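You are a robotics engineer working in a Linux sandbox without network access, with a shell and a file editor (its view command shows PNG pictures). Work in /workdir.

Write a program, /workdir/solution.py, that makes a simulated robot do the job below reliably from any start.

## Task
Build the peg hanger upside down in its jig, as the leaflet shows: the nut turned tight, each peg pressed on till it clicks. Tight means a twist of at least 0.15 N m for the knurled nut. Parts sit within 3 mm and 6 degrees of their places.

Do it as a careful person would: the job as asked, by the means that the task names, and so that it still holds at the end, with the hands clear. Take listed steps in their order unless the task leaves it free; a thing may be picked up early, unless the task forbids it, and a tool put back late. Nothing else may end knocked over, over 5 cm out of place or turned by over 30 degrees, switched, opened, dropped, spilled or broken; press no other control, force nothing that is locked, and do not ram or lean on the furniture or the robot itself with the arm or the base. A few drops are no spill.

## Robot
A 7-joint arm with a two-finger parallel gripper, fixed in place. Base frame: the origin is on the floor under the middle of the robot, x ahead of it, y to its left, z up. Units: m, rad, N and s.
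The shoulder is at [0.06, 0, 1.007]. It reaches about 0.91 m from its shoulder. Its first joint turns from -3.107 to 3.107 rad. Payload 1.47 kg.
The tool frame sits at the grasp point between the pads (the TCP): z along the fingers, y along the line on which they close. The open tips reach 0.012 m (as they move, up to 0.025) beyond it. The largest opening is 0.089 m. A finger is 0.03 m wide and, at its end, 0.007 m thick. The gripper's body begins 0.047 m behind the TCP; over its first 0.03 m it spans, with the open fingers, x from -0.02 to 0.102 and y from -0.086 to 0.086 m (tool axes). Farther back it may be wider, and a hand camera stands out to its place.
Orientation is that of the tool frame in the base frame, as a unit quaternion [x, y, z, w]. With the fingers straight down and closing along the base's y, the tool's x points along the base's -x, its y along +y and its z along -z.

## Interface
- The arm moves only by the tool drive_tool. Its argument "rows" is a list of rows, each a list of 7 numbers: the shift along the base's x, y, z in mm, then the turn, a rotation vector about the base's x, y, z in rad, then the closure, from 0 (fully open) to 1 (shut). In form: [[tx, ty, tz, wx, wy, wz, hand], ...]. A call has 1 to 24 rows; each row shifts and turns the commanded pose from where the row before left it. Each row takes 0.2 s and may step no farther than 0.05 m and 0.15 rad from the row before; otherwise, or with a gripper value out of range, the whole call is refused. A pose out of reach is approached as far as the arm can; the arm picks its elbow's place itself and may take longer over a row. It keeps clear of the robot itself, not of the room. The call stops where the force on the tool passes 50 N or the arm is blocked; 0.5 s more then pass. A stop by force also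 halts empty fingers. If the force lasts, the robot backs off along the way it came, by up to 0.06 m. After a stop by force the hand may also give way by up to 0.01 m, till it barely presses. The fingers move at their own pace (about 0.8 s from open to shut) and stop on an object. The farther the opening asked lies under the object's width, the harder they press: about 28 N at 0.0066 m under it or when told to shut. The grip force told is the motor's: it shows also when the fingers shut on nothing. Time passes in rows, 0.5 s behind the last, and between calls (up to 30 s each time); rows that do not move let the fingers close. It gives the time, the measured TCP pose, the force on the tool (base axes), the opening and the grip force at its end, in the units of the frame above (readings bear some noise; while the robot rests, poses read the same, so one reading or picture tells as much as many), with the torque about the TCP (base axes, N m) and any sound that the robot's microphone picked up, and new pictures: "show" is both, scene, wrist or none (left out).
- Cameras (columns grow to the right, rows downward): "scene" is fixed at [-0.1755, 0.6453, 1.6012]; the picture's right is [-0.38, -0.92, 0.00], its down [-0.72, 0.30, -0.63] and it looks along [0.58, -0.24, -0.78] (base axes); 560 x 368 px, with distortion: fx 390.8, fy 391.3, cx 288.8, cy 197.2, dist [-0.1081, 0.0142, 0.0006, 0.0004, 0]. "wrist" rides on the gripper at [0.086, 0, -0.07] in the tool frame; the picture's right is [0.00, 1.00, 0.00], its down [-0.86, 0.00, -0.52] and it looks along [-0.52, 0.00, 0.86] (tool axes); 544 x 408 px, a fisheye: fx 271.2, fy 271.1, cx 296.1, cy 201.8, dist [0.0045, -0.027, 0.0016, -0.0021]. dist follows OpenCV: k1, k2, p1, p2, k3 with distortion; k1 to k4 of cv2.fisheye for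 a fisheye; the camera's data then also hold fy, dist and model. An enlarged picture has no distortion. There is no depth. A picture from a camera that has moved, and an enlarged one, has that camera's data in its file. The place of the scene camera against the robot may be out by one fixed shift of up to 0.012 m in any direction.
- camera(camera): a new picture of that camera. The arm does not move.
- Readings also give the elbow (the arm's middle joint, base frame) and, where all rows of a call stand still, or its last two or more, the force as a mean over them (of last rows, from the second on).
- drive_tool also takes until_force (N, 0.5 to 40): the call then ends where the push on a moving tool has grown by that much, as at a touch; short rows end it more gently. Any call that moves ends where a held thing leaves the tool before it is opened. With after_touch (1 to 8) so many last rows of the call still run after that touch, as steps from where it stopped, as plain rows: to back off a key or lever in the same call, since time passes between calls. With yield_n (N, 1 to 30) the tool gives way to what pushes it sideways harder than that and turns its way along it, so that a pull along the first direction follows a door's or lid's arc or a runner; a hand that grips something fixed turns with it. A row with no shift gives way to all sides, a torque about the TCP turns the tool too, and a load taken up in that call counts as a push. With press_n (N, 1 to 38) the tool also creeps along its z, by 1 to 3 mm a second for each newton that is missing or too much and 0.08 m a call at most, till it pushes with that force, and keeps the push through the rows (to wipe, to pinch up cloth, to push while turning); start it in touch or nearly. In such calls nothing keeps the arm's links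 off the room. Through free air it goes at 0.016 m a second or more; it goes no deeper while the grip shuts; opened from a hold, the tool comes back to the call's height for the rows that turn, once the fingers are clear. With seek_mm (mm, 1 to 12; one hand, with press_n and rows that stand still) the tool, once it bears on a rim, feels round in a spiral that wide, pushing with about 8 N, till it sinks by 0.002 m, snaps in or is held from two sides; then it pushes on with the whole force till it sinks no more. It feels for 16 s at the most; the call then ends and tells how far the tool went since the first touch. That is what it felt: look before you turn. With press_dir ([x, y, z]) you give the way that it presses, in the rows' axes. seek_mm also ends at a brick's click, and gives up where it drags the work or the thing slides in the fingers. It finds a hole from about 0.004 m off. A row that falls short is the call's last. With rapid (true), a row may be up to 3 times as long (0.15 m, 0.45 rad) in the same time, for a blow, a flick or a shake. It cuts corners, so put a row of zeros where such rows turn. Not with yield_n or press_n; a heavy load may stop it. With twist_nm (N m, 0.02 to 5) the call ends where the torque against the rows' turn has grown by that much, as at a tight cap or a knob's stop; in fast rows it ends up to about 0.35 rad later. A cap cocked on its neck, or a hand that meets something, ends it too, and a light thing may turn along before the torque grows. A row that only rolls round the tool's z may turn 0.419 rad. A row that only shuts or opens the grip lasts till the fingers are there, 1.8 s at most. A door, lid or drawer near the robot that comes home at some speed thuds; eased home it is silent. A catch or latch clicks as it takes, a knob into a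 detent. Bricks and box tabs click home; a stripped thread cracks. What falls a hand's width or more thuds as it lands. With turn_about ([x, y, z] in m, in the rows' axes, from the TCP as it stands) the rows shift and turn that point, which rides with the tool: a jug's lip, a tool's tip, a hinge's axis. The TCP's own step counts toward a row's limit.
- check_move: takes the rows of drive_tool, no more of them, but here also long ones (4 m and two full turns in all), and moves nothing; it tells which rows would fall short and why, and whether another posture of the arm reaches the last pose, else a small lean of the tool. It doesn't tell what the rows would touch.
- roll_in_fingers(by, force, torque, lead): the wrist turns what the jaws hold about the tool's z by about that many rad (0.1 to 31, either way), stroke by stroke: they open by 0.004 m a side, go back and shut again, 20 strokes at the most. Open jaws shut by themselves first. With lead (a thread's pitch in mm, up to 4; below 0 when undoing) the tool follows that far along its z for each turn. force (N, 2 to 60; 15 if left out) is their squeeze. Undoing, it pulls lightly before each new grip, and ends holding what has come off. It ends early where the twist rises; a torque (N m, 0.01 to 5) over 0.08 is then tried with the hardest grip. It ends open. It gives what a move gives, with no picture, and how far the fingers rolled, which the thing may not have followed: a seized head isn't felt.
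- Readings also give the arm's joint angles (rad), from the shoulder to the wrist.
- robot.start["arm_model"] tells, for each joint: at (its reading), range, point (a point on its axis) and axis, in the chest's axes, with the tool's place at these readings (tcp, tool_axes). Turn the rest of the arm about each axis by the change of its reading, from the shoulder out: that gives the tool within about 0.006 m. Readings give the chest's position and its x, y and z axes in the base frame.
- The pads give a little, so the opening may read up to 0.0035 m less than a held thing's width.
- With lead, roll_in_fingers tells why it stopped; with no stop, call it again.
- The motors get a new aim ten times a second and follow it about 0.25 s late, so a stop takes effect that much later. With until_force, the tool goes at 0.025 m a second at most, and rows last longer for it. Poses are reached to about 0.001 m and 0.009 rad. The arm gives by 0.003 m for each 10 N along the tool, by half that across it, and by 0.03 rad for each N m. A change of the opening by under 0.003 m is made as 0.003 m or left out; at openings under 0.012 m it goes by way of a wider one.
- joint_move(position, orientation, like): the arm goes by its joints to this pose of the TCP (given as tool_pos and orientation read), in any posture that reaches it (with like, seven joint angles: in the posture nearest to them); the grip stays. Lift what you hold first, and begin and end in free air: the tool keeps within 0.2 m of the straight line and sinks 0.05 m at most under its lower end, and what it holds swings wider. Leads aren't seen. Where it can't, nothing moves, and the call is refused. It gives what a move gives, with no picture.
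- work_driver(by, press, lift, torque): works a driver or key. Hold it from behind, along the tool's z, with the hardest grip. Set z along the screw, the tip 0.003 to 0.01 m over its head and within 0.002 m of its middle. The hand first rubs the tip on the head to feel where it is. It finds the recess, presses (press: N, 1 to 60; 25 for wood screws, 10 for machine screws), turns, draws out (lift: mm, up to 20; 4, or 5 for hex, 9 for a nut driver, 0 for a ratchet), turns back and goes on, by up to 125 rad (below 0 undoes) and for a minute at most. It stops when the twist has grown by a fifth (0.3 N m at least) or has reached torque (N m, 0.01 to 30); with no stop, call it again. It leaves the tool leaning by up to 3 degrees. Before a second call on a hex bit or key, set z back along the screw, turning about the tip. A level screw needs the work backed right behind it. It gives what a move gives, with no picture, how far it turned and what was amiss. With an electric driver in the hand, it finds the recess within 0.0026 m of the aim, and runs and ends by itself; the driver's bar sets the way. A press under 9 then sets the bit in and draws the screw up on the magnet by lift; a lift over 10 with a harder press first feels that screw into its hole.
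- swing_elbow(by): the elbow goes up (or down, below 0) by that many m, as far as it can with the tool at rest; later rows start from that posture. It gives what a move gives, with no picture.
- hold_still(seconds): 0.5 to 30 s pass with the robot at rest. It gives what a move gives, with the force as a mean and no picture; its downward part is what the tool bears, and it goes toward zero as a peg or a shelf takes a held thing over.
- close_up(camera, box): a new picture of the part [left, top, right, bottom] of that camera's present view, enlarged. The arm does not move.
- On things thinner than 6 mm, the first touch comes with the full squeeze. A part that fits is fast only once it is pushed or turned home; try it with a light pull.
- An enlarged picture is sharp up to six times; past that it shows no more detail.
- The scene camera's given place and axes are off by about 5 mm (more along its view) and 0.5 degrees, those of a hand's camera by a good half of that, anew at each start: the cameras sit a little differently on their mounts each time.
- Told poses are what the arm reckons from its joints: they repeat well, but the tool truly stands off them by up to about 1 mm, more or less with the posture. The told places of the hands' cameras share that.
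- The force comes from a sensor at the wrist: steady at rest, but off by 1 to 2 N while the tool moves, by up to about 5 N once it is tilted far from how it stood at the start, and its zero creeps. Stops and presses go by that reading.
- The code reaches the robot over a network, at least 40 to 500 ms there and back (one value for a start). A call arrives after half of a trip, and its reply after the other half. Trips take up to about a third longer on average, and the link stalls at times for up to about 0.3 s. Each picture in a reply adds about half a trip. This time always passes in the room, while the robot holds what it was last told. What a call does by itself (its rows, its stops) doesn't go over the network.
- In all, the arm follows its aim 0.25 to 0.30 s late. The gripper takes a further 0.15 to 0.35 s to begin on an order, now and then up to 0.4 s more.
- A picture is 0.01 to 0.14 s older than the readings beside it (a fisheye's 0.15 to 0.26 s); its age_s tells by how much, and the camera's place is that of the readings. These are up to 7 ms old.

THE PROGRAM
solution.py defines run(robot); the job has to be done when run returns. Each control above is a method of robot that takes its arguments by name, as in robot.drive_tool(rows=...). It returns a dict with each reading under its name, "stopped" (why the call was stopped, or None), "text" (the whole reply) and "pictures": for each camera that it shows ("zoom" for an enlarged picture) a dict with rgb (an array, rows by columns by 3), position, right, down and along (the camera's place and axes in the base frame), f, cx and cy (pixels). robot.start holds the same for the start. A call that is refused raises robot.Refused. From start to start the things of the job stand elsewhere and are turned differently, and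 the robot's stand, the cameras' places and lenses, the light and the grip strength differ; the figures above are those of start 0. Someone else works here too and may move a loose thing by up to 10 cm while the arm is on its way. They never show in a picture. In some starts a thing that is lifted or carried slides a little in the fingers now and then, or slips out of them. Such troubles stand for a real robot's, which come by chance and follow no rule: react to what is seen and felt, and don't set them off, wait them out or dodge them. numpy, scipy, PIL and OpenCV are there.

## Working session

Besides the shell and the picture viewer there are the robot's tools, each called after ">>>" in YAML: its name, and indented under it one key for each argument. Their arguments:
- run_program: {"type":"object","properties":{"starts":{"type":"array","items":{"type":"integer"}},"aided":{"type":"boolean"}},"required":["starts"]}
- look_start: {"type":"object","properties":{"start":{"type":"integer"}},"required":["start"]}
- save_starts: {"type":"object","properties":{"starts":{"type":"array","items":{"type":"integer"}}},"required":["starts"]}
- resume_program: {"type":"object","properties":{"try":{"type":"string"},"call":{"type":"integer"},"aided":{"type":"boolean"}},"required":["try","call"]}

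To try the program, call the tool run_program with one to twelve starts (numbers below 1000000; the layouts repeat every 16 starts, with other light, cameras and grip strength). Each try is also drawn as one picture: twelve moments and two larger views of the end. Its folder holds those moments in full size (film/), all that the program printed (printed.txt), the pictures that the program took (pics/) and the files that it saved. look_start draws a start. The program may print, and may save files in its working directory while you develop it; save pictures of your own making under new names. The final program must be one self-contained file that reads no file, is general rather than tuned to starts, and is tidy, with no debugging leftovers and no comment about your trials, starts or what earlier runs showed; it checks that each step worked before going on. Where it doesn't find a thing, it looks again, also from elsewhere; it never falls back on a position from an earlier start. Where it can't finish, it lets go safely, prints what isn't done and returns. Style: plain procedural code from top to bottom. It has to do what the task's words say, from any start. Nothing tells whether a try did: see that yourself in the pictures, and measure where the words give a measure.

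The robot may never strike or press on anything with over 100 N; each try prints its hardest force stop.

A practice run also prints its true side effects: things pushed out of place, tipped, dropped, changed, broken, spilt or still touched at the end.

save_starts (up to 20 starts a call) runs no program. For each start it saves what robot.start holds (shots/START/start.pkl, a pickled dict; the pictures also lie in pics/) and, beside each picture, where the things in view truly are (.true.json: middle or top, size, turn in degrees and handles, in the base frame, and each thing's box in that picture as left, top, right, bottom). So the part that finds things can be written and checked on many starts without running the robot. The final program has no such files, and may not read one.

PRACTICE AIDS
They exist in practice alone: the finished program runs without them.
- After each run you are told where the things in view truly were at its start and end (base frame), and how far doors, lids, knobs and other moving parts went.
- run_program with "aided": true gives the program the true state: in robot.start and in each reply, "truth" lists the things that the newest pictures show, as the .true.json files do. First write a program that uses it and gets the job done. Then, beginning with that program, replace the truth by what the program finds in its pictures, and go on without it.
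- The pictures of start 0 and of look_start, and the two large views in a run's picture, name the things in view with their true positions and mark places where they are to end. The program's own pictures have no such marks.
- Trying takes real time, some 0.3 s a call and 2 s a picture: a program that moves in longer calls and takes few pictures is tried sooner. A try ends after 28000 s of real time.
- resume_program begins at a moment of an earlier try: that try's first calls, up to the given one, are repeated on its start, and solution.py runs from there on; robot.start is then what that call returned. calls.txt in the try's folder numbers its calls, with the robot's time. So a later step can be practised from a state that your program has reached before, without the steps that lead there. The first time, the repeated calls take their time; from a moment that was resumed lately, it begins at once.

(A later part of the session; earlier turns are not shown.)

>>> run_program:
  starts: [212,226,246,256,281,294,205,288,17,63,101,105]

```text
start 212: the program ran to its end; ended at 833 s after 341 calls; force stops 0; side effects: none; picture: runs/030_start212/film.png
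truly, at the start (base frame, m): slotted hub middle [0.678, 0.329, 0.777], turned -45.0 degrees; curved hanger arm middle [0.356, 0.69, 0.772], turned -58.0 degrees; curved hanger arm middle [0.331, 0.665, 0.772], turned -58.0 degrees; curved hanger arm middle [0.307, 0.64, 0.772], turned -58.0 degrees; curved hanger arm middle [0.282, 0.615, 0.772], turned -58.0 degrees; curved hanger arm middle [0.257, 0.591, 0.772], turned -58.0 degrees; curved hanger arm middle [0.232, 0.566, 0.772], turned -58.0 degrees; curved hanger arm middle [0.208, 0.541, 0.772], turned -58.0 degrees; curved hanger arm middle [0.183, 0.516, 0.772], turned -58.0 degrees; clamp disc middle [0.747, 0.26, 0.769], turned -45.0 degrees; clothes peg middle [0.549, 0.245, 0.796], turned -45.0 degrees; clothes peg middle [0.585, 0.21, 0.796], turned -45.0 degrees; clothes peg middle [0.62, 0.175, 0.796], turned -45.0 degrees; clothes peg middle [0.655, 0.139, 0.796], turned -45.0 degrees; clothes peg middle [0.5, 0.196, 0.796], turned -45.0 degrees; clothes peg middle [0.535, 0.161, 0.796], turned -45.0 degrees
truly, at the end (base frame, m): slotted hub middle [0.449, 0.414, 0.836], turned -45.0 degrees; curved hanger arm middle [0.375, 0.402, 0.835], turned 180.0 degrees; curved hanger arm middle [0.388, 0.457, 0.835], turned 135.0 degrees; curved hanger arm middle [0.437, 0.487, 0.835], turned 90.0 degrees; curved hanger arm middle [0.492, 0.474, 0.835], turned 44.0 degrees; curved hanger arm middle [0.523, 0.425, 0.835], turned 0.0 degrees; curved hanger arm middle [0.509, 0.37, 0.835], turned -46.0 degrees; curved hanger arm middle [0.46, 0.34, 0.835], turned -90.0 degrees; curved hanger arm middle [0.405, 0.353, 0.835], turned -135.0 degrees; clamp disc middle [0.449, 0.413, 0.846], turned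 -22.0 degrees; clothes peg middle [0.552, 0.344, 0.873], turned -44.0 degrees; clothes peg middle [0.473, 0.292, 0.873], turned -89.0 degrees; clothes peg middle [0.326, 0.389, 0.873], turned 0.0 degrees; clothes peg middle [0.38, 0.309, 0.873], turned 46.0 degrees; clothes peg middle [0.518, 0.517, 0.873], turned 44.0 degrees; clothes peg middle [0.571, 0.438, 0.873], turned 0.0 degrees
The hanger is built.

start 226: the program ran to its end; ended at 834 s after 334 calls; force stops 0; side effects: none; picture: runs/030_start226/film.png
truly, at the start (base frame, m): slotted hub middle [0.643, 0.364, 0.777], turned -45.0 degrees; curved hanger arm middle [0.321, 0.725, 0.772], turned -58.0 degrees; curved hanger arm middle [0.296, 0.7, 0.772], turned -58.0 degrees; curved hanger arm middle [0.271, 0.675, 0.772], turned -58.0 degrees; curved hanger arm middle [0.247, 0.651, 0.772], turned -58.0 degrees; curved hanger arm middle [0.222, 0.626, 0.772], turned -58.0 degrees; curved hanger arm middle [0.197, 0.601, 0.772], turned -58.0 degrees; curved hanger arm middle [0.172, 0.576, 0.772], turned -58.0 degrees; curved hanger arm middle [0.148, 0.552, 0.772], turned -58.0 degrees; clamp disc middle [0.712, 0.295, 0.769], turned -45.0 degrees; clothes peg middle [0.514, 0.281, 0.796], turned -45.0 degrees; clothes peg middle [0.549, 0.245, 0.796], turned -45.0 degrees; clothes peg middle [0.585, 0.21, 0.796], turned -45.0 degrees; clothes peg middle [0.62, 0.175, 0.796], turned -45.0 degrees; clothes peg middle [0.465, 0.231, 0.796], turned -45.0 degrees; clothes peg middle [0.5, 0.196, 0.796], turned -45.0 degrees
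truly, at the end (base frame, m): slotted hub middle [0.413, 0.449, 0.836], turned -45.0 degrees; curved hanger arm middle [0.339, 0.437, 0.835], turned 180.0 degrees; curved hanger arm middle [0.352, 0.492, 0.835], turned 135.0 degrees; curved hanger arm middle [0.4, 0.523, 0.835], turned 91.0 degrees; curved hanger arm middle [0.455, 0.51, 0.835], turned 46.0 degrees; curved hanger arm middle [0.486, 0.462, 0.835], turned 1.0 degrees; curved hanger arm middle [0.474, 0.406, 0.835], turned -45.0 degrees; curved hanger arm middle [0.425, 0.375, 0.835], turned -89.0 degrees; curved hanger arm middle [0.369, 0.388, 0.835], turned -135.0 degrees; clamp disc middle [0.412, 0.449, 0.846], turned 3.0 degrees; clothes peg middle [0.308, 0.518, 0.873], turned -45.0 degrees; clothes peg middle [0.439, 0.327, 0.873], turned -89.0 degrees; clothes peg middle [0.29, 0.424, 0.873], turned 0.0 degrees; clothes peg middle [0.344, 0.344, 0.873], turned 45.0 degrees; clothes peg middle [0.48, 0.553, 0.873], turned 46.0 degrees; clothes peg middle [0.534, 0.475, 0.873], turned 2.0 degrees
The hanger is built.

start 246: the program ran to its end; ended at 783 s after 329 calls; force stops 1, the hardest at 50 N; side effects: none; picture: runs/030_start246/film.png
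truly, at the start (base frame, m): slotted hub middle [0.562, -0.197, 0.777], turned -90.0 degrees; curved hanger arm middle [0.589, 0.286, 0.772], turned -103.0 degrees; curved hanger arm middle [0.554, 0.286, 0.772], turned -103.0 degrees; curved hanger arm middle [0.519, 0.286, 0.772], turned -103.0 degrees; curved hanger arm middle [0.484, 0.286, 0.772], turned -103.0 degrees; curved hanger arm middle [0.449, 0.286, 0.772], turned -103.0 degrees; curved hanger arm middle [0.414, 0.286, 0.772], turned -103.0 degrees; curved hanger arm middle [0.379, 0.286, 0.772], turned -103.0 degrees; curved hanger arm middle [0.344, 0.286, 0.772], turned -103.0 degrees; clamp disc middle [0.562, -0.295, 0.769], turned -90.0 degrees; clothes peg middle [0.412, -0.165, 0.796], turned -90.0 degrees; clothes peg middle [0.412, -0.215, 0.796], turned -90.0 degrees; clothes peg middle [0.412, -0.265, 0.796], turned -90.0 degrees; clothes peg middle [0.412, -0.315, 0.796], turned -90.0 degrees; clothes peg middle [0.342, -0.165, 0.796], turned -90.0 degrees; clothes peg middle [0.342, -0.215, 0.796], turned -90.0 degrees
truly, at the end (base frame, m): slotted hub middle [0.46, 0.026, 0.836], turned -91.0 degrees; curved hanger arm middle [0.4, 0.071, 0.835], turned 134.0 degrees; curved hanger arm middle [0.449, 0.1, 0.835], turned 88.0 degrees; curved hanger arm middle [0.504, 0.086, 0.835], turned 44.0 degrees; curved hanger arm middle [0.534, 0.037, 0.835], turned -1.0 degrees; curved hanger arm middle [0.52, -0.019, 0.835], turned -46.0 degrees; curved hanger arm middle [0.47, -0.048, 0.835], turned -91.0 degrees; curved hanger arm middle [0.415, -0.034, 0.835], turned -136.0 degrees; curved hanger arm middle [0.386, 0.015, 0.835], turned 179.0 degrees; clamp disc middle [0.46,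 0.026, 0.846], turned -46.0 degrees; clothes peg middle [0.483, -0.096, 0.873], turned -90.0 degrees; clothes peg middle [0.438, 0.149, 0.873], turned -92.0 degrees; clothes peg middle [0.357, 0.096, 0.873], turned -46.0 degrees; clothes peg middle [0.337, 0.003, 0.873], turned -2.0 degrees; clothes peg middle [0.582, 0.049, 0.873], turned -1.0 degrees; clothes peg middle [0.562, -0.044, 0.873], turned -46.0 degrees
The hanger is built.

start 256: the program ran to its end; ended at 839 s after 353 calls; force stops 0; side effects: none; picture: runs/030_start256/film.png
truly, at the start (base frame, m): slotted hub middle [0.643, 0.364, 0.777], turned -45.0 degrees; curved hanger arm middle [0.321, 0.725, 0.772], turned -58.0 degrees; curved hanger arm middle [0.296, 0.7, 0.772], turned -58.0 degrees; curved hanger arm middle [0.271, 0.675, 0.772], turned -58.0 degrees; curved hanger arm middle [0.247, 0.651, 0.772], turned -58.0 degrees; curved hanger arm middle [0.222, 0.626, 0.772], turned -58.0 degrees; curved hanger arm middle [0.197, 0.601, 0.772], turned -58.0 degrees; curved hanger arm middle [0.172, 0.576, 0.772], turned -58.0 degrees; curved hanger arm middle [0.148, 0.552, 0.772], turned -58.0 degrees; clamp disc middle [0.712, 0.295, 0.769], turned -45.0 degrees; clothes peg middle [0.514, 0.281, 0.796], turned -45.0 degrees; clothes peg middle [0.549, 0.245, 0.796], turned -45.0 degrees; clothes peg middle [0.585, 0.21, 0.796], turned -45.0 degrees; clothes peg middle [0.62, 0.175, 0.796], turned -45.0 degrees; clothes peg middle [0.465, 0.231, 0.796], turned -45.0 degrees; clothes peg middle [0.5, 0.196, 0.796], turned -45.0 degrees
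truly, at the end (base frame, m): slotted hub middle [0.413, 0.449, 0.836], turned -47.0 degrees; curved hanger arm middle [0.339, 0.44, 0.835], turned 177.0 degrees; curved hanger arm middle [0.354, 0.494, 0.835], turned 133.0 degrees; curved hanger arm middle [0.403, 0.523, 0.835], turned 88.0 degrees; curved hanger arm middle [0.458, 0.509, 0.835], turned 43.0 degrees; curved hanger arm middle [0.487, 0.459, 0.835], turned -2.0 degrees; curved hanger arm middle [0.473, 0.404, 0.835], turned -47.0 degrees; curved hanger arm middle [0.423, 0.375, 0.835], turned -91.0 degrees; curved hanger arm middle [0.368, 0.39, 0.835], turned -137.0 degrees; clamp disc middle [0.413, 0.449, 0.846], turned -1.0 degrees; clothes peg middle [0.311, 0.521, 0.873], turned -48.0 degrees; clothes peg middle [0.435, 0.327, 0.873], turned -91.0 degrees; clothes peg middle [0.29, 0.429, 0.873], turned -3.0 degrees; clothes peg middle [0.341, 0.347, 0.873], turned 43.0 degrees; clothes peg middle [0.485, 0.551, 0.873], turned 43.0 degrees; clothes peg middle [0.536, 0.471, 0.873], turned -1.0 degrees
arm 6: the fingers did not close on the arm
The hanger is built.

start 281: the program ran to its end; ended at 779 s after 334 calls; force stops 0; side effects: none; picture: runs/030_start281/film.png
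truly, at the start (base frame, m): slotted hub middle [0.607, 0.258, 0.777], turned -45.0 degrees; curved hanger arm middle [0.285, 0.619, 0.772], turned -58.0 degrees; curved hanger arm middle [0.261, 0.594, 0.772], turned -58.0 degrees; curved hanger arm middle [0.236, 0.569, 0.772], turned -58.0 degrees; curved hanger arm middle [0.211, 0.545, 0.772], turned -58.0 degrees; curved hanger arm middle [0.186, 0.52, 0.772], turned -58.0 degrees; curved hanger arm middle [0.162, 0.495, 0.772], turned -58.0 degrees; curved hanger arm middle [0.137, 0.47, 0.772], turned -58.0 degrees; curved hanger arm middle [0.112, 0.446, 0.772], turned -58.0 degrees; clamp disc middle [0.677, 0.189, 0.769], turned -45.0 degrees; clothes peg middle [0.479, 0.175, 0.796], turned -45.0 degrees; clothes peg middle [0.514, 0.139, 0.796], turned -45.0 degrees; clothes peg middle [0.549, 0.104, 0.796], turned -45.0 degrees; clothes peg middle [0.585, 0.069, 0.796], turned -45.0 degrees; clothes peg middle [0.429, 0.125, 0.796], turned -45.0 degrees; clothes peg middle [0.465, 0.09, 0.796], turned -45.0 degrees
truly, at the end (base frame, m): slotted hub middle [0.378, 0.342, 0.836], turned -46.0 degrees; curved hanger arm middle [0.304, 0.332, 0.835], turned 178.0 degrees; curved hanger arm middle [0.318, 0.387, 0.835], turned 134.0 degrees; curved hanger arm middle [0.366, 0.416, 0.835], turned 90.0 degrees; curved hanger arm middle [0.421, 0.403, 0.835], turned 45.0 degrees; curved hanger arm middle [0.451, 0.354, 0.835], turned -1.0 degrees; curved hanger arm middle [0.438, 0.298, 0.835], turned -45.0 degrees; curved hanger arm middle [0.389, 0.268, 0.835], turned -91.0 degrees; curved hanger arm middle [0.333, 0.282, 0.835], turned -137.0 degrees; clamp disc middle [0.377, 0.343, 0.846],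 turned 6.0 degrees; clothes peg middle [0.481, 0.273, 0.873], turned -44.0 degrees; clothes peg middle [0.275, 0.413, 0.873], turned -45.0 degrees; clothes peg middle [0.255, 0.32, 0.873], turned -3.0 degrees; clothes peg middle [0.306, 0.239, 0.873], turned -136.0 degrees; clothes peg middle [0.446, 0.446, 0.873], turned 45.0 degrees; clothes peg middle [0.5, 0.366, 0.873], turned 0.0 degrees
The hanger is built.

start 294: the program ran to its end; ended at 758 s after 344 calls; force stops 0; side effects: none; picture: runs/030_start294/film.png
truly, at the start (base frame, m): slotted hub middle [0.562, -0.197, 0.777], turned -90.0 degrees; curved hanger arm middle [0.589, 0.286, 0.772], turned -103.0 degrees; curved hanger arm middle [0.554, 0.286, 0.772], turned -103.0 degrees; curved hanger arm middle [0.519, 0.286, 0.772], turned -103.0 degrees; curved hanger arm middle [0.484, 0.286, 0.772], turned -103.0 degrees; curved hanger arm middle [0.449, 0.286, 0.772], turned -103.0 degrees; curved hanger arm middle [0.414, 0.286, 0.772], turned -103.0 degrees; curved hanger arm middle [0.379, 0.286, 0.772], turned -103.0 degrees; curved hanger arm middle [0.344, 0.286, 0.772], turned -103.0 degrees; clamp disc middle [0.562, -0.295, 0.769], turned -90.0 degrees; clothes peg middle [0.412, -0.165, 0.796], turned -90.0 degrees; clothes peg middle [0.412, -0.215, 0.796], turned -90.0 degrees; clothes peg middle [0.412, -0.265, 0.796], turned -90.0 degrees; clothes peg middle [0.412, -0.315, 0.796], turned -90.0 degrees; clothes peg middle [0.342, -0.165, 0.796], turned -90.0 degrees; clothes peg middle [0.342, -0.215, 0.796], turned -90.0 degrees
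truly, at the end (base frame, m): slotted hub middle [0.459, 0.025, 0.836], turned -91.0 degrees; curved hanger arm middle [0.399, 0.07, 0.835], turned 134.0 degrees; curved hanger arm middle [0.449, 0.099, 0.835], turned 89.0 degrees; curved hanger arm middle [0.504, 0.085, 0.835], turned 44.0 degrees; curved hanger arm middle [0.533, 0.036, 0.835], turned -1.0 degrees; curved hanger arm middle [0.519, -0.019, 0.835], turned -46.0 degrees; curved hanger arm middle [0.47, -0.049, 0.835], turned -91.0 degrees; curved hanger arm middle [0.415, -0.034, 0.835], turned -136.0 degrees; curved hanger arm middle [0.385, 0.015, 0.835], turned 178.0 degrees; clamp disc middle [0.459, 0.026, 0.846], turned -47.0 degrees; clothes peg middle [0.482, -0.097, 0.873], turned -90.0 degrees; clothes peg middle [0.437, 0.148, 0.873], turned -91.0 degrees; clothes peg middle [0.357, 0.096, 0.873], turned -47.0 degrees; clothes peg middle [0.337, 0.003, 0.873], turned -2.0 degrees; clothes peg middle [0.582, 0.048, 0.873], turned 179.0 degrees; clothes peg middle [0.562, -0.046, 0.873], turned -46.0 degrees
The hanger is built.

start 205: the program ran to its end; ended at 715 s after 336 calls; force stops 0; side effects: none; picture: runs/030_start205/film.png
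truly, at the start (base frame, m): slotted hub middle [0.643, 0.364, 0.777], turned -45.0 degrees; curved hanger arm middle [0.321, 0.725, 0.772], turned -58.0 degrees; curved hanger arm middle [0.296, 0.7, 0.772], turned -58.0 degrees; curved hanger arm middle [0.271, 0.675, 0.772], turned -58.0 degrees; curved hanger arm middle [0.247, 0.651, 0.772], turned -58.0 degrees; curved hanger arm middle [0.222, 0.626, 0.772], turned -58.0 degrees; curved hanger arm middle [0.197, 0.601, 0.772], turned -58.0 degrees; curved hanger arm middle [0.172, 0.576, 0.772], turned -58.0 degrees; curved hanger arm middle [0.148, 0.552, 0.772], turned -58.0 degrees; clamp disc middle [0.712, 0.295, 0.769], turned -45.0 degrees; clothes peg middle [0.514, 0.281, 0.796], turned -45.0 degrees; clothes peg middle [0.549, 0.245, 0.796], turned -45.0 degrees; clothes peg middle [0.585, 0.21, 0.796], turned -45.0 degrees; clothes peg middle [0.62, 0.175, 0.796], turned -45.0 degrees; clothes peg middle [0.465, 0.231, 0.796], turned -45.0 degrees; clothes peg middle [0.5, 0.196, 0.796], turned -45.0 degrees
truly, at the end (base frame, m): slotted hub middle [0.413, 0.448, 0.836], turned -43.0 degrees; curved hanger arm middle [0.34, 0.435, 0.835], turned 180.0 degrees; curved hanger arm middle [0.351, 0.49, 0.835], turned 136.0 degrees; curved hanger arm middle [0.398, 0.521, 0.835], turned 93.0 degrees; curved hanger arm middle [0.454, 0.511, 0.835], turned 48.0 degrees; curved hanger arm middle [0.487, 0.463, 0.835], turned 1.0 degrees; curved hanger arm middle [0.475, 0.406, 0.835], turned -44.0 degrees; curved hanger arm middle [0.428, 0.375, 0.835], turned -88.0 degrees; curved hanger arm middle [0.371, 0.387, 0.835], turned -134.0 degrees; clamp disc middle [0.413, 0.448, 0.846], turned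 -19.0 degrees; clothes peg middle [0.308, 0.514, 0.873], turned -43.0 degrees; clothes peg middle [0.442, 0.328, 0.873], turned -88.0 degrees; clothes peg middle [0.291, 0.422, 0.873], turned 0.0 degrees; clothes peg middle [0.347, 0.343, 0.873], turned 45.0 degrees; clothes peg middle [0.477, 0.555, 0.873], turned 47.0 degrees; clothes peg middle [0.535, 0.477, 0.873], turned 1.0 degrees
The hanger is built.

start 288: the program ran to its end; ended at 796 s after 340 calls; force stops 1, the hardest at 50 N; side effects: none; picture: runs/030_start288/film.png
truly, at the start (base frame, m): slotted hub middle [0.643, 0.364, 0.777], turned -45.0 degrees; curved hanger arm middle [0.321, 0.725, 0.772], turned -58.0 degrees; curved hanger arm middle [0.296, 0.7, 0.772], turned -58.0 degrees; curved hanger arm middle [0.271, 0.675, 0.772], turned -58.0 degrees; curved hanger arm middle [0.247, 0.651, 0.772], turned -58.0 degrees; curved hanger arm middle [0.222, 0.626, 0.772], turned -58.0 degrees; curved hanger arm middle [0.197, 0.601, 0.772], turned -58.0 degrees; curved hanger arm middle [0.172, 0.576, 0.772], turned -58.0 degrees; curved hanger arm middle [0.148, 0.552, 0.772], turned -58.0 degrees; clamp disc middle [0.712, 0.295, 0.769], turned -45.0 degrees; clothes peg middle [0.514, 0.281, 0.796], turned -45.0 degrees; clothes peg middle [0.549, 0.245, 0.796], turned -45.0 degrees; clothes peg middle [0.585, 0.21, 0.796], turned -45.0 degrees; clothes peg middle [0.62, 0.175, 0.796], turned -45.0 degrees; clothes peg middle [0.465, 0.231, 0.796], turned -45.0 degrees; clothes peg middle [0.5, 0.196, 0.796], turned -45.0 degrees
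truly, at the end (base frame, m): slotted hub middle [0.414, 0.448, 0.836], turned -46.0 degrees; curved hanger arm middle [0.34, 0.437, 0.835], turned 179.0 degrees; curved hanger arm middle [0.354, 0.493, 0.835], turned 134.0 degrees; curved hanger arm middle [0.403, 0.523, 0.835], turned 88.0 degrees; curved hanger arm middle [0.458, 0.508, 0.835], turned 44.0 degrees; curved hanger arm middle [0.488, 0.459, 0.835], turned -1.0 degrees; curved hanger arm middle [0.474, 0.404, 0.835], turned -46.0 degrees; curved hanger arm middle [0.424, 0.375, 0.835], turned -91.0 degrees; curved hanger arm middle [0.369, 0.389, 0.835], turned -136.0 degrees; clamp disc middle [0.414, 0.448, 0.846], turned -23.0 degrees; clothes peg middle [0.311, 0.519, 0.873], turned -46.0 degrees; clothes peg middle [0.437, 0.326, 0.873], turned -90.0 degrees; clothes peg middle [0.291, 0.425, 0.873], turned -1.0 degrees; clothes peg middle [0.343, 0.345, 0.873], turned 44.0 degrees; clothes peg middle [0.484, 0.551, 0.873], turned 44.0 degrees; clothes peg middle [0.536, 0.471, 0.873], turned 0.0 degrees
The hanger is built.

start 17: the program ran to its end; ended at 736 s after 349 calls; force stops 0; side effects: none; picture: runs/030_start17/film.png
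truly, at the start (base frame, m): slotted hub middle [0.713, 0.223, 0.777], turned -45.0 degrees; curved hanger arm middle [0.392, 0.583, 0.772], turned -58.0 degrees; curved hanger arm middle [0.367, 0.559, 0.772], turned -58.0 degrees; curved hanger arm middle [0.342, 0.534, 0.772], turned -58.0 degrees; curved hanger arm middle [0.317, 0.509, 0.772], turned -58.0 degrees; curved hanger arm middle [0.293, 0.484, 0.772], turned -58.0 degrees; curved hanger arm middle [0.268, 0.46, 0.772], turned -58.0 degrees; curved hanger arm middle [0.243, 0.435, 0.772], turned -58.0 degrees; curved hanger arm middle [0.218, 0.41, 0.772], turned -58.0 degrees; clamp disc middle [0.783, 0.153, 0.769], turned -45.0 degrees; clothes peg middle [0.585, 0.139, 0.796], turned -45.0 degrees; clothes peg middle [0.62, 0.104, 0.796], turned -45.0 degrees; clothes peg middle [0.655, 0.069, 0.796], turned -45.0 degrees; clothes peg middle [0.691, 0.033, 0.796], turned -45.0 degrees; clothes peg middle [0.535, 0.09, 0.796], turned -45.0 degrees; clothes peg middle [0.571, 0.054, 0.796], turned -45.0 degrees
truly, at the end (base frame, m): slotted hub middle [0.484, 0.308, 0.836], turned -46.0 degrees; curved hanger arm middle [0.41, 0.298, 0.835], turned 178.0 degrees; curved hanger arm middle [0.425, 0.353, 0.835], turned 133.0 degrees; curved hanger arm middle [0.474, 0.382, 0.835], turned 88.0 degrees; curved hanger arm middle [0.528, 0.368, 0.835], turned 44.0 degrees; curved hanger arm middle [0.558, 0.319, 0.835], turned 0.0 degrees; curved hanger arm middle [0.544, 0.263, 0.835], turned -45.0 degrees; curved hanger arm middle [0.495, 0.234, 0.835], turned -90.0 degrees; curved hanger arm middle [0.44, 0.248, 0.835], turned -136.0 degrees; clamp disc middle [0.485, 0.308, 0.846], turned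 -23.0 degrees; clothes peg middle [0.462, 0.43, 0.873], turned 87.0 degrees; clothes peg middle [0.383, 0.38, 0.873], turned -47.0 degrees; clothes peg middle [0.361, 0.287, 0.873], turned -2.0 degrees; clothes peg middle [0.414, 0.205, 0.873], turned 44.0 degrees; clothes peg middle [0.554, 0.411, 0.873], turned 44.0 degrees; clothes peg middle [0.606, 0.331, 0.873], turned -1.0 degrees
hub: the hub slipped out of the fingers
The hanger is built.

start 63: the program ran to its end; ended at 860 s after 340 calls; force stops 1, the hardest at 50 N; side effects: none; picture: runs/030_start63/film.png
truly, at the start (base frame, m): slotted hub middle [0.607, 0.258, 0.777], turned -45.0 degrees; curved hanger arm middle [0.285, 0.619, 0.772], turned -58.0 degrees; curved hanger arm middle [0.261, 0.594, 0.772], turned -58.0 degrees; curved hanger arm middle [0.236, 0.569, 0.772], turned -58.0 degrees; curved hanger arm middle [0.211, 0.545, 0.772], turned -58.0 degrees; curved hanger arm middle [0.186, 0.52, 0.772], turned -58.0 degrees; curved hanger arm middle [0.162, 0.495, 0.772], turned -58.0 degrees; curved hanger arm middle [0.137, 0.47, 0.772], turned -58.0 degrees; curved hanger arm middle [0.112, 0.446, 0.772], turned -58.0 degrees; clamp disc middle [0.677, 0.189, 0.769], turned -45.0 degrees; clothes peg middle [0.479, 0.175, 0.796], turned -45.0 degrees; clothes peg middle [0.514, 0.139, 0.796], turned -45.0 degrees; clothes peg middle [0.549, 0.104, 0.796], turned -45.0 degrees; clothes peg middle [0.585, 0.069, 0.796], turned -45.0 degrees; clothes peg middle [0.429, 0.125, 0.796], turned -45.0 degrees; clothes peg middle [0.465, 0.09, 0.796], turned -45.0 degrees
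truly, at the end (base frame, m): slotted hub middle [0.378, 0.343, 0.836], turned -45.0 degrees; curved hanger arm middle [0.304, 0.331, 0.835], turned 179.0 degrees; curved hanger arm middle [0.317, 0.386, 0.835], turned 135.0 degrees; curved hanger arm middle [0.365, 0.416, 0.835], turned 91.0 degrees; curved hanger arm middle [0.421, 0.404, 0.835], turned 46.0 degrees; curved hanger arm middle [0.452, 0.356, 0.835], turned 1.0 degrees; curved hanger arm middle [0.439, 0.299, 0.835], turned -45.0 degrees; curved hanger arm middle [0.391, 0.269, 0.835], turned -90.0 degrees; curved hanger arm middle [0.335, 0.281, 0.835], turned -135.0 degrees; clamp disc middle [0.378, 0.343, 0.846], turned 5.0 degrees; clothes peg middle [0.482, 0.274, 0.873], turned -45.0 degrees; clothes peg middle [0.274, 0.411, 0.873], turned -46.0 degrees; clothes peg middle [0.256, 0.319, 0.873], turned -2.0 degrees; clothes peg middle [0.31, 0.238, 0.873], turned -136.0 degrees; clothes peg middle [0.445, 0.448, 0.873], turned 46.0 degrees; clothes peg middle [0.5, 0.369, 0.873], turned 1.0 degrees
The hanger is built.

start 101: the program ran to its end; ended at 742 s after 335 calls; force stops 0; side effects: none; picture: runs/030_start101/film.png
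truly, at the start (base frame, m): slotted hub middle [0.562, -0.197, 0.777], turned -90.0 degrees; curved hanger arm middle [0.589, 0.286, 0.772], turned -103.0 degrees; curved hanger arm middle [0.554, 0.286, 0.772], turned -103.0 degrees; curved hanger arm middle [0.519, 0.286, 0.772], turned -103.0 degrees; curved hanger arm middle [0.484, 0.286, 0.772], turned -103.0 degrees; curved hanger arm middle [0.449, 0.286, 0.772], turned -103.0 degrees; curved hanger arm middle [0.414, 0.286, 0.772], turned -103.0 degrees; curved hanger arm middle [0.379, 0.286, 0.772], turned -103.0 degrees; curved hanger arm middle [0.344, 0.286, 0.772], turned -103.0 degrees; clamp disc middle [0.562, -0.295, 0.769], turned -90.0 degrees; clothes peg middle [0.412, -0.165, 0.796], turned -90.0 degrees; clothes peg middle [0.412, -0.215, 0.796], turned -90.0 degrees; clothes peg middle [0.412, -0.265, 0.796], turned -90.0 degrees; clothes peg middle [0.412, -0.315, 0.796], turned -90.0 degrees; clothes peg middle [0.342, -0.165, 0.796], turned -90.0 degrees; clothes peg middle [0.342, -0.215, 0.796], turned -90.0 degrees
truly, at the end (base frame, m): slotted hub middle [0.46, 0.025, 0.836], turned -90.0 degrees; curved hanger arm middle [0.399, 0.069, 0.835], turned 134.0 degrees; curved hanger arm middle [0.448, 0.099, 0.835], turned 90.0 degrees; curved hanger arm middle [0.503, 0.086, 0.835], turned 46.0 degrees; curved hanger arm middle [0.533, 0.038, 0.835], turned 0.0 degrees; curved hanger arm middle [0.521, -0.018, 0.835], turned -45.0 degrees; curved hanger arm middle [0.473, -0.048, 0.835], turned -90.0 degrees; curved hanger arm middle [0.417, -0.036, 0.835], turned -134.0 degrees; curved hanger arm middle [0.386, 0.012, 0.835], turned -179.0 degrees; clamp disc middle [0.46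, 0.025, 0.846], turned -42.0 degrees; clothes peg middle [0.486, -0.096, 0.873], turned -90.0 degrees; clothes peg middle [0.435, 0.147, 0.873], turned -91.0 degrees; clothes peg middle [0.356, 0.095, 0.873], turned -46.0 degrees; clothes peg middle [0.338, -0.002, 0.873], turned 1.0 degrees; clothes peg middle [0.582, 0.051, 0.873], turned 0.0 degrees; clothes peg middle [0.564, -0.042, 0.873], turned -45.0 degrees
The hanger is built.

start 105: the program ran to its end; ended at 889 s after 397 calls; force stops 0; side effects: none; picture: runs/030_start105/film.png
truly, at the start (base frame, m): slotted hub middle [0.607, 0.258, 0.777], turned -45.0 degrees; curved hanger arm middle [0.285, 0.619, 0.772], turned -58.0 degrees; curved hanger arm middle [0.261, 0.594, 0.772], turned -58.0 degrees; curved hanger arm middle [0.236, 0.569, 0.772], turned -58.0 degrees; curved hanger arm middle [0.211, 0.545, 0.772], turned -58.0 degrees; curved hanger arm middle [0.186, 0.52, 0.772], turned -58.0 degrees; curved hanger arm middle [0.162, 0.495, 0.772], turned -58.0 degrees; curved hanger arm middle [0.137, 0.47, 0.772], turned -58.0 degrees; curved hanger arm middle [0.112, 0.446, 0.772], turned -58.0 degrees; clamp disc middle [0.677, 0.189, 0.769], turned -45.0 degrees; clothes peg middle [0.479, 0.175, 0.796], turned -45.0 degrees; clothes peg middle [0.514, 0.139, 0.796], turned -45.0 degrees; clothes peg middle [0.549, 0.104, 0.796], turned -45.0 degrees; clothes peg middle [0.585, 0.069, 0.796], turned -45.0 degrees; clothes peg middle [0.429, 0.125, 0.796], turned -45.0 degrees; clothes peg middle [0.465, 0.09, 0.796], turned -45.0 degrees
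truly, at the end (base frame, m): slotted hub middle [0.378, 0.343, 0.836], turned 45.0 degrees; curved hanger arm middle [0.304, 0.331, 0.835], turned 179.0 degrees; curved hanger arm middle [0.318, 0.386, 0.835], turned 135.0 degrees; curved hanger arm middle [0.366, 0.416, 0.835], turned 90.0 degrees; curved hanger arm middle [0.421, 0.404, 0.835], turned 45.0 degrees; curved hanger arm middle [0.452, 0.355, 0.835], turned 0.0 degrees; curved hanger arm middle [0.439, 0.299, 0.835], turned -45.0 degrees; curved hanger arm middle [0.391, 0.269, 0.835], turned -89.0 degrees; curved hanger arm middle [0.335, 0.282, 0.835], turned -135.0 degrees; clamp disc middle [0.379, 0.343, 0.846], turned 1.0 degrees; clothes peg middle [0.352, 0.464, 0.873], turned 90.0 degrees; clothes peg middle [0.256, 0.319, 0.873], turned -2.0 degrees; clothes peg middle [0.275, 0.411, 0.873], turned -45.0 degrees; clothes peg middle [0.31, 0.239, 0.873], turned -135.0 degrees; clothes peg middle [0.446, 0.447, 0.873], turned 45.0 degrees; clothes peg middle [0.5, 0.368, 0.873], turned 0.0 degrees
hub: the hub is not where it was
peg 6: the peg slipped out of the fingers
peg 2: the peg slipped out of the fingers
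The hanger is built.
```

```bash
cd /workdir; cmp solution.py dev/devbuild.py && echo "solution.py is the dev build"; ls runs/030_start17 runs/030_start17/film; for s in 246 288 63; do echo "== $s"; grep -B3 -A2 "passed its limit" runs/030_start$s/log.txt | cut -c1-260; done; echo; grep -B8 -A8 '!!' runs/030_start256/log.txt | grep -v " cand " | cut -c1-220
```

```text
solution.py is the dev build
runs/030_start17:
calls.txt
dbg
film
film.png
joints.txt
log.txt
pics
printed.txt
solution.py

runs/030_start17/film:
00_0s.png
01_29s.png
02_69s.png
03_94s.png
04_123s.png
05_157s.png
06_199s.png
07_256s.png
08_318s.png
09_495s.png
10_610s.png
11_736s.png
== 246
[ 573.9|v46]    press [-0.01  0.3   6.65] [-0.3  0.5 14.1] [ -3.33   0.44 -10.5 ] False [0.05, 0.05, 0.01]
[ 574.9|v46]    press [0.19 0.15 5.16] [-0.1  0.2 16.6] [ -3.83   0.78 -11.5 ] False [-0.02, -0.06, 0.01]
[ 575.9|v46]    press [0.12 0.22 4.76] [-1.   0.  19.3] [ -4.56   0.81 -13.6 ] False [0.01, -0.03, 0.02]
[ 577.5|v46]   REPLY ['heard: snap', 'stopped in row 1: the force on the tool passed its limit at 50 N (the readings are from after the stop); the commanded pose is now the measured one'] [0.0, -0.2, -0.3]
[ 577.5|v46]    press [ 0.24 -0.21  1.17] [0.  0.1 0.2] [0. 0. 0.] True [0.04, -0.02, 0.0]
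[ 578.6|v46]    press [ 0.28 -0.09  1.07] [-0.5 -0.6  4.4] [-0.7 -0.  -2.4] True [0.05, 0.04, 0.02]
== 288
[ 784.3|v64]    press [-0.4  -0.11  5.85] [-0.1  0.4 14. ] [-2.47 -2.56 -9.7 ] False [0.07, -0.07, 0.0]
[ 785.3|v64]    press [-0.62  0.09  5.55] [-1.2 -0.5 18.1] [ -3.25  -2.97 -11.9 ] False [0.01, -0.04, 0.0]
[ 786.4|v64]    press [-0.58  0.    5.05] [-0.9 -1.5 21.4] [ -3.91  -3.68 -13.9 ] False [-0.02, -0.06, 0.0]
[ 787.6|v64]   REPLY ['heard: snap', 'stopped in row 1: the force on the tool passed its limit at 50 N (the readings are from after the stop); the commanded pose is now the measured one'] [0.0, 0.7, 0.5]
[ 787.6|v64]    press [-0.62 -0.27  1.66] [0.7 0.7 0.2] [0. 0. 0.] True [0.02, -0.06, 0.02]
[ 788.6|v64]    press [-0.71 -0.16  1.56] [-1.  -1.3  5.6] [-0.3 -0.4 -2.4] True [-0.06, 0.03, 0.01]
== 63
[ 705.3|v52]    press [0.13 0.15 4.71] [-0.4 -0.5 16.8] [ -3.74  -2.16 -11.4 ] False [0.04, -0.07, 0.01]
[ 706.5|v52]    press [0.02 0.19 4.31] [-0.5 -0.5 19.4] [ -4.37  -2.72 -13.5 ] False [0.03, -0.08, 0.01]
[ 707.7|v52]    press [0.12 0.18 4.01] [-0.4 -0.6 21.8] [ -4.93  -3.18 -15.7 ] False [0.04, -0.1, 0.02]
[ 709.1|v52]   REPLY ['heard: snap', 'stopped in row 1: the force on the tool passed its limit at 50 N (the readings are from after the stop); the commanded pose is now the measured one'] [-1.8, -0.6, 0.4]
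[ 709.1|v52]    press [-0.25 -0.25  0.81] [-1.2 -0.1  0.8] [0. 0. 0.] True [0.03, -0.06, 0.04]
[ 710.3|v52]    press [-0.15  0.15  0.72] [-0.7 -0.2  4.3] [-1.31 -0.52 -2.4 ] True [0.08, -0.05, 0.02]

[ 213.8|v25]    line_up miss [ 0.48 -0.25  0.  ]
[ 217.3|v25]    set_down gap 0.43 lateral [-0.33  0.23] force [ 0.  -0.2  0.5] stopped in row 13: the force on the tool changed by as much as was asked; the commanded pose now lies on the row's line, as far along as the 
[ 220.5|v26]    placed arm 0.93 [ 0.07  0.21  1.01 -0.09  0.04 -0.29]
[ 220.5|v26] == arm 6 0
[ 232.9|v26]    MISS [-1.89 -2.07  0.21] None
[ 232.9|v27]    close look arm 0.92 0.81 [-0.99 -0.03 -0.03  0.01 -0.01  0.05]
[ 232.9|v27]    grip arm room 3.94 lean 0.0 True 9.0 [38.  -8.5  2.5]
[ 239.4|v27]    gripped 0.0 21.6 [ 0.3  0.  -0.5]
[ 240.9|v27] !! arm 6 the fingers did not close on the arm
[ 240.9|v27] == arm 6 1
```

```bash
cd /workdir; python3 - <<'E'
import cv2, numpy as np, glob
ims=[]
for s in (212,226,246,256,281,294,205,288,17,63,101,105):
    im=cv2.imread(f'runs/030_start{s}/film.png')
    if s==212: print(im.shape, sorted(glob.glob(f'runs/030_start{s}/film/*')))
    f=sorted(glob.glob(f'runs/030_start{s}/film/*.png'))[-1]
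    im=cv2.resize(cv2.imread(f),(480,360),interpolation=cv2.INTER_AREA)
    cv2.putText(im,str(s),(5,22),0,0.7,(0,255,255),2); ims.append(im)
cv2.imwrite('pics/ends030.png',np.vstack([np.hstack(ims[i:i+4]) for i in (0,4,8)]))
E
```

```text
(1000, 1280, 3) ['runs/030_start212/film/00_0s.png', 'runs/030_start212/film/01_33s.png', 'runs/030_start212/film/02_74s.png', 'runs/030_start212/film/03_103s.png', 'runs/030_start212/film/04_129s.png', 'runs/030_start212/film/05_166s.png', 'runs/030_start212/film/06_227s.png', 'runs/030_start212/film/07_289s.png', 'runs/030_start212/film/08_365s.png', 'runs/030_start212/film/09_569s.png', 'runs/030_start212/film/10_709s.png', 'runs/030_start212/film/11_833s.png']
```

View /workdir/pics/ends030.png

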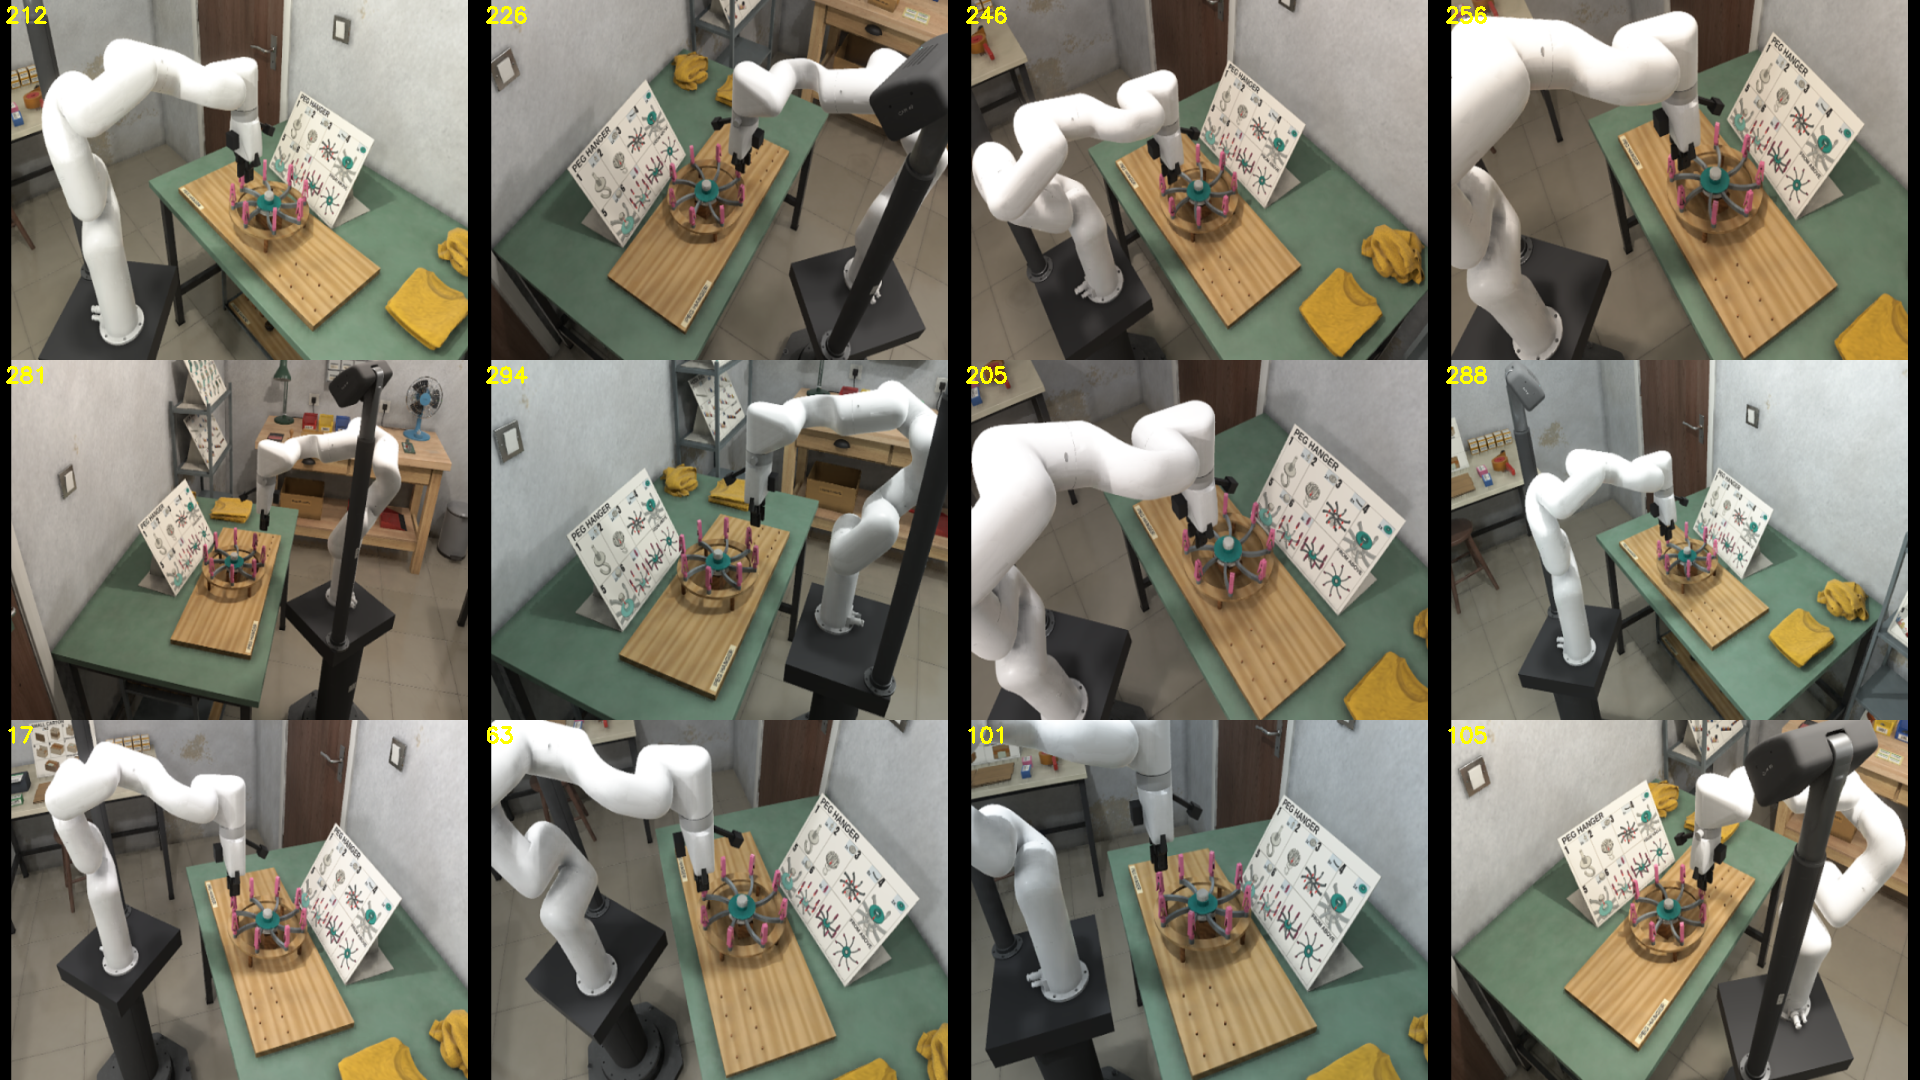

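```bash
cd /workdir; grep -A12 '!!' runs/030_start256/log.txt | grep -v " cand " | cut -c1-260; grep "survey" runs/030_start256/log.txt | cut -c1-330; python3 dev/rv.py 030_start256 3 f 27 28 29; echo; grep -B3 -A9 '!!' runs/030_start105/log.txt | grep -v " cand " | cut -c1-200
```

```text
[ 240.9|v27] !! arm 6 the fingers did not close on the arm
[ 240.9|v27] == arm 6 1
[ 245.5|v28] survey [('arm', 319.0, 721.0, -43), ('arm', 327.0, 616.0, -42), ('arm', 294.0, 696.0, -43)]
[ 251.7|v29]    close look arm 0.94 0.87 [-0.74  0.14 -0.03  0.01 -0.02 -0.06]
[ 251.7|v29]    grip arm room 8.75 lean 0.0 True 9.0 [38.  -8.5  2.5]
[  39.2|v7] survey [('hub', 643.0, 364.0, 45), ('disc', 712.0, 295.0, 0), ('nut', 619.0, 269.0, 22), ('peg', 621.0, 174.0, 137), ('peg', 572.0, 125.0, 136), ('peg', 549.0, 245.0, 138), ('peg', 536.0, 160.0, 134), ('peg', 586.0, 210.0, 132), ('peg', 515.0, 280.0, 137), ('peg', 501.0, 195.0, 132), ('peg', 465.0, 231.0, 139)]
[  59.5|v8] survey [('arm', 319.0, 721.0, -43), ('arm', 245.0, 646.0, -43), ('arm', 220.0, 621.0, -43), ('arm', 146.0, 547.0, -43), ('arm', 170.0, 572.0, -43), ('arm', 294.0, 696.0, -43), ('arm', 269.0, 671.0, -43), ('arm', 195.0, 596.0, -43)]
[ 245.5|v28] survey [('arm', 319.0, 721.0, -43), ('arm', 327.0, 616.0, -42), ('arm', 294.0, 696.0, -43)]

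[  55.0|v8] survey [('arm', 283.0, 615.0, -43), ('arm', 209.0, 541.0, -43), ('arm', 110.0, 442.0, -43), ('arm', 184.0, 516.0, -43), ('arm', 134.0, 466.0, -43), ('arm', 258.0, 590.0, -43), ('arm', 234.
[  55.0|v8] == hub 0
[  66.6|v9]    close look hub 0.0 -0.1 [-4.87 -4.23  0.01 -0.    0.   47.07]
[  66.6|v9] !! hub the hub is not where it was
[  66.6|v9] == hub 1
--
[ 569.2|v50]    grip peg room 20.62 lean 0.0 True 12.0 [ 0.  0. 36.]
[ 576.1|v50]    gripped 12.0 28.0 [ 0.4  0.  -0.1]
[ 578.2|v50]   REPLY ['heard: thud', 'stopped in row 9: the held thing left the tool; the commanded pose is now the measured one'] [0.2, 0.0, 0.3]
[ 578.2|v50] !! peg 6 the peg slipped out of the fingers
[ 578.2|v50] == peg 6 1
[ 581.0|v51] survey [('peg', 535.0, 19.0, 134), ('peg', 584.0, 68.0, 135), ('peg', 549.0, 104.0, 136), ('peg', 480.0, 110.0, 154), ('peg', 513.0, 139.0, 133), ('peg', 478.0, 175.0, 134)]
[ 592.7|v52]    close look peg 0.98 0.88 [-0.83 -0.11  0.02  0.07 -0.01  0.98]
--
[ 683.3|v61]    grip peg room 28.06 lean 0.0 True 12.0 [ 0.  0. 36.]
[ 689.9|v61]    gripped 12.0 27.8 [ 0.4 -0.3  0.3]
[ 694.2|v61]   REPLY ['heard: thud', 'stopped in row 19: the held thing left the tool; the commanded pose is now the measured one'] [0.0, -0.2, 0.3]
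[ 694.2|v61] !! peg 2 the peg slipped out of the fingers
[ 694.2|v61] == peg 2 1
[ 699.0|v62] survey [('peg', 514.0, 139.0, 136), ('peg', 480.0, 109.0, 145)]
[ 699.0|v62]       spots [(186.0, -118.0, 838)]
```

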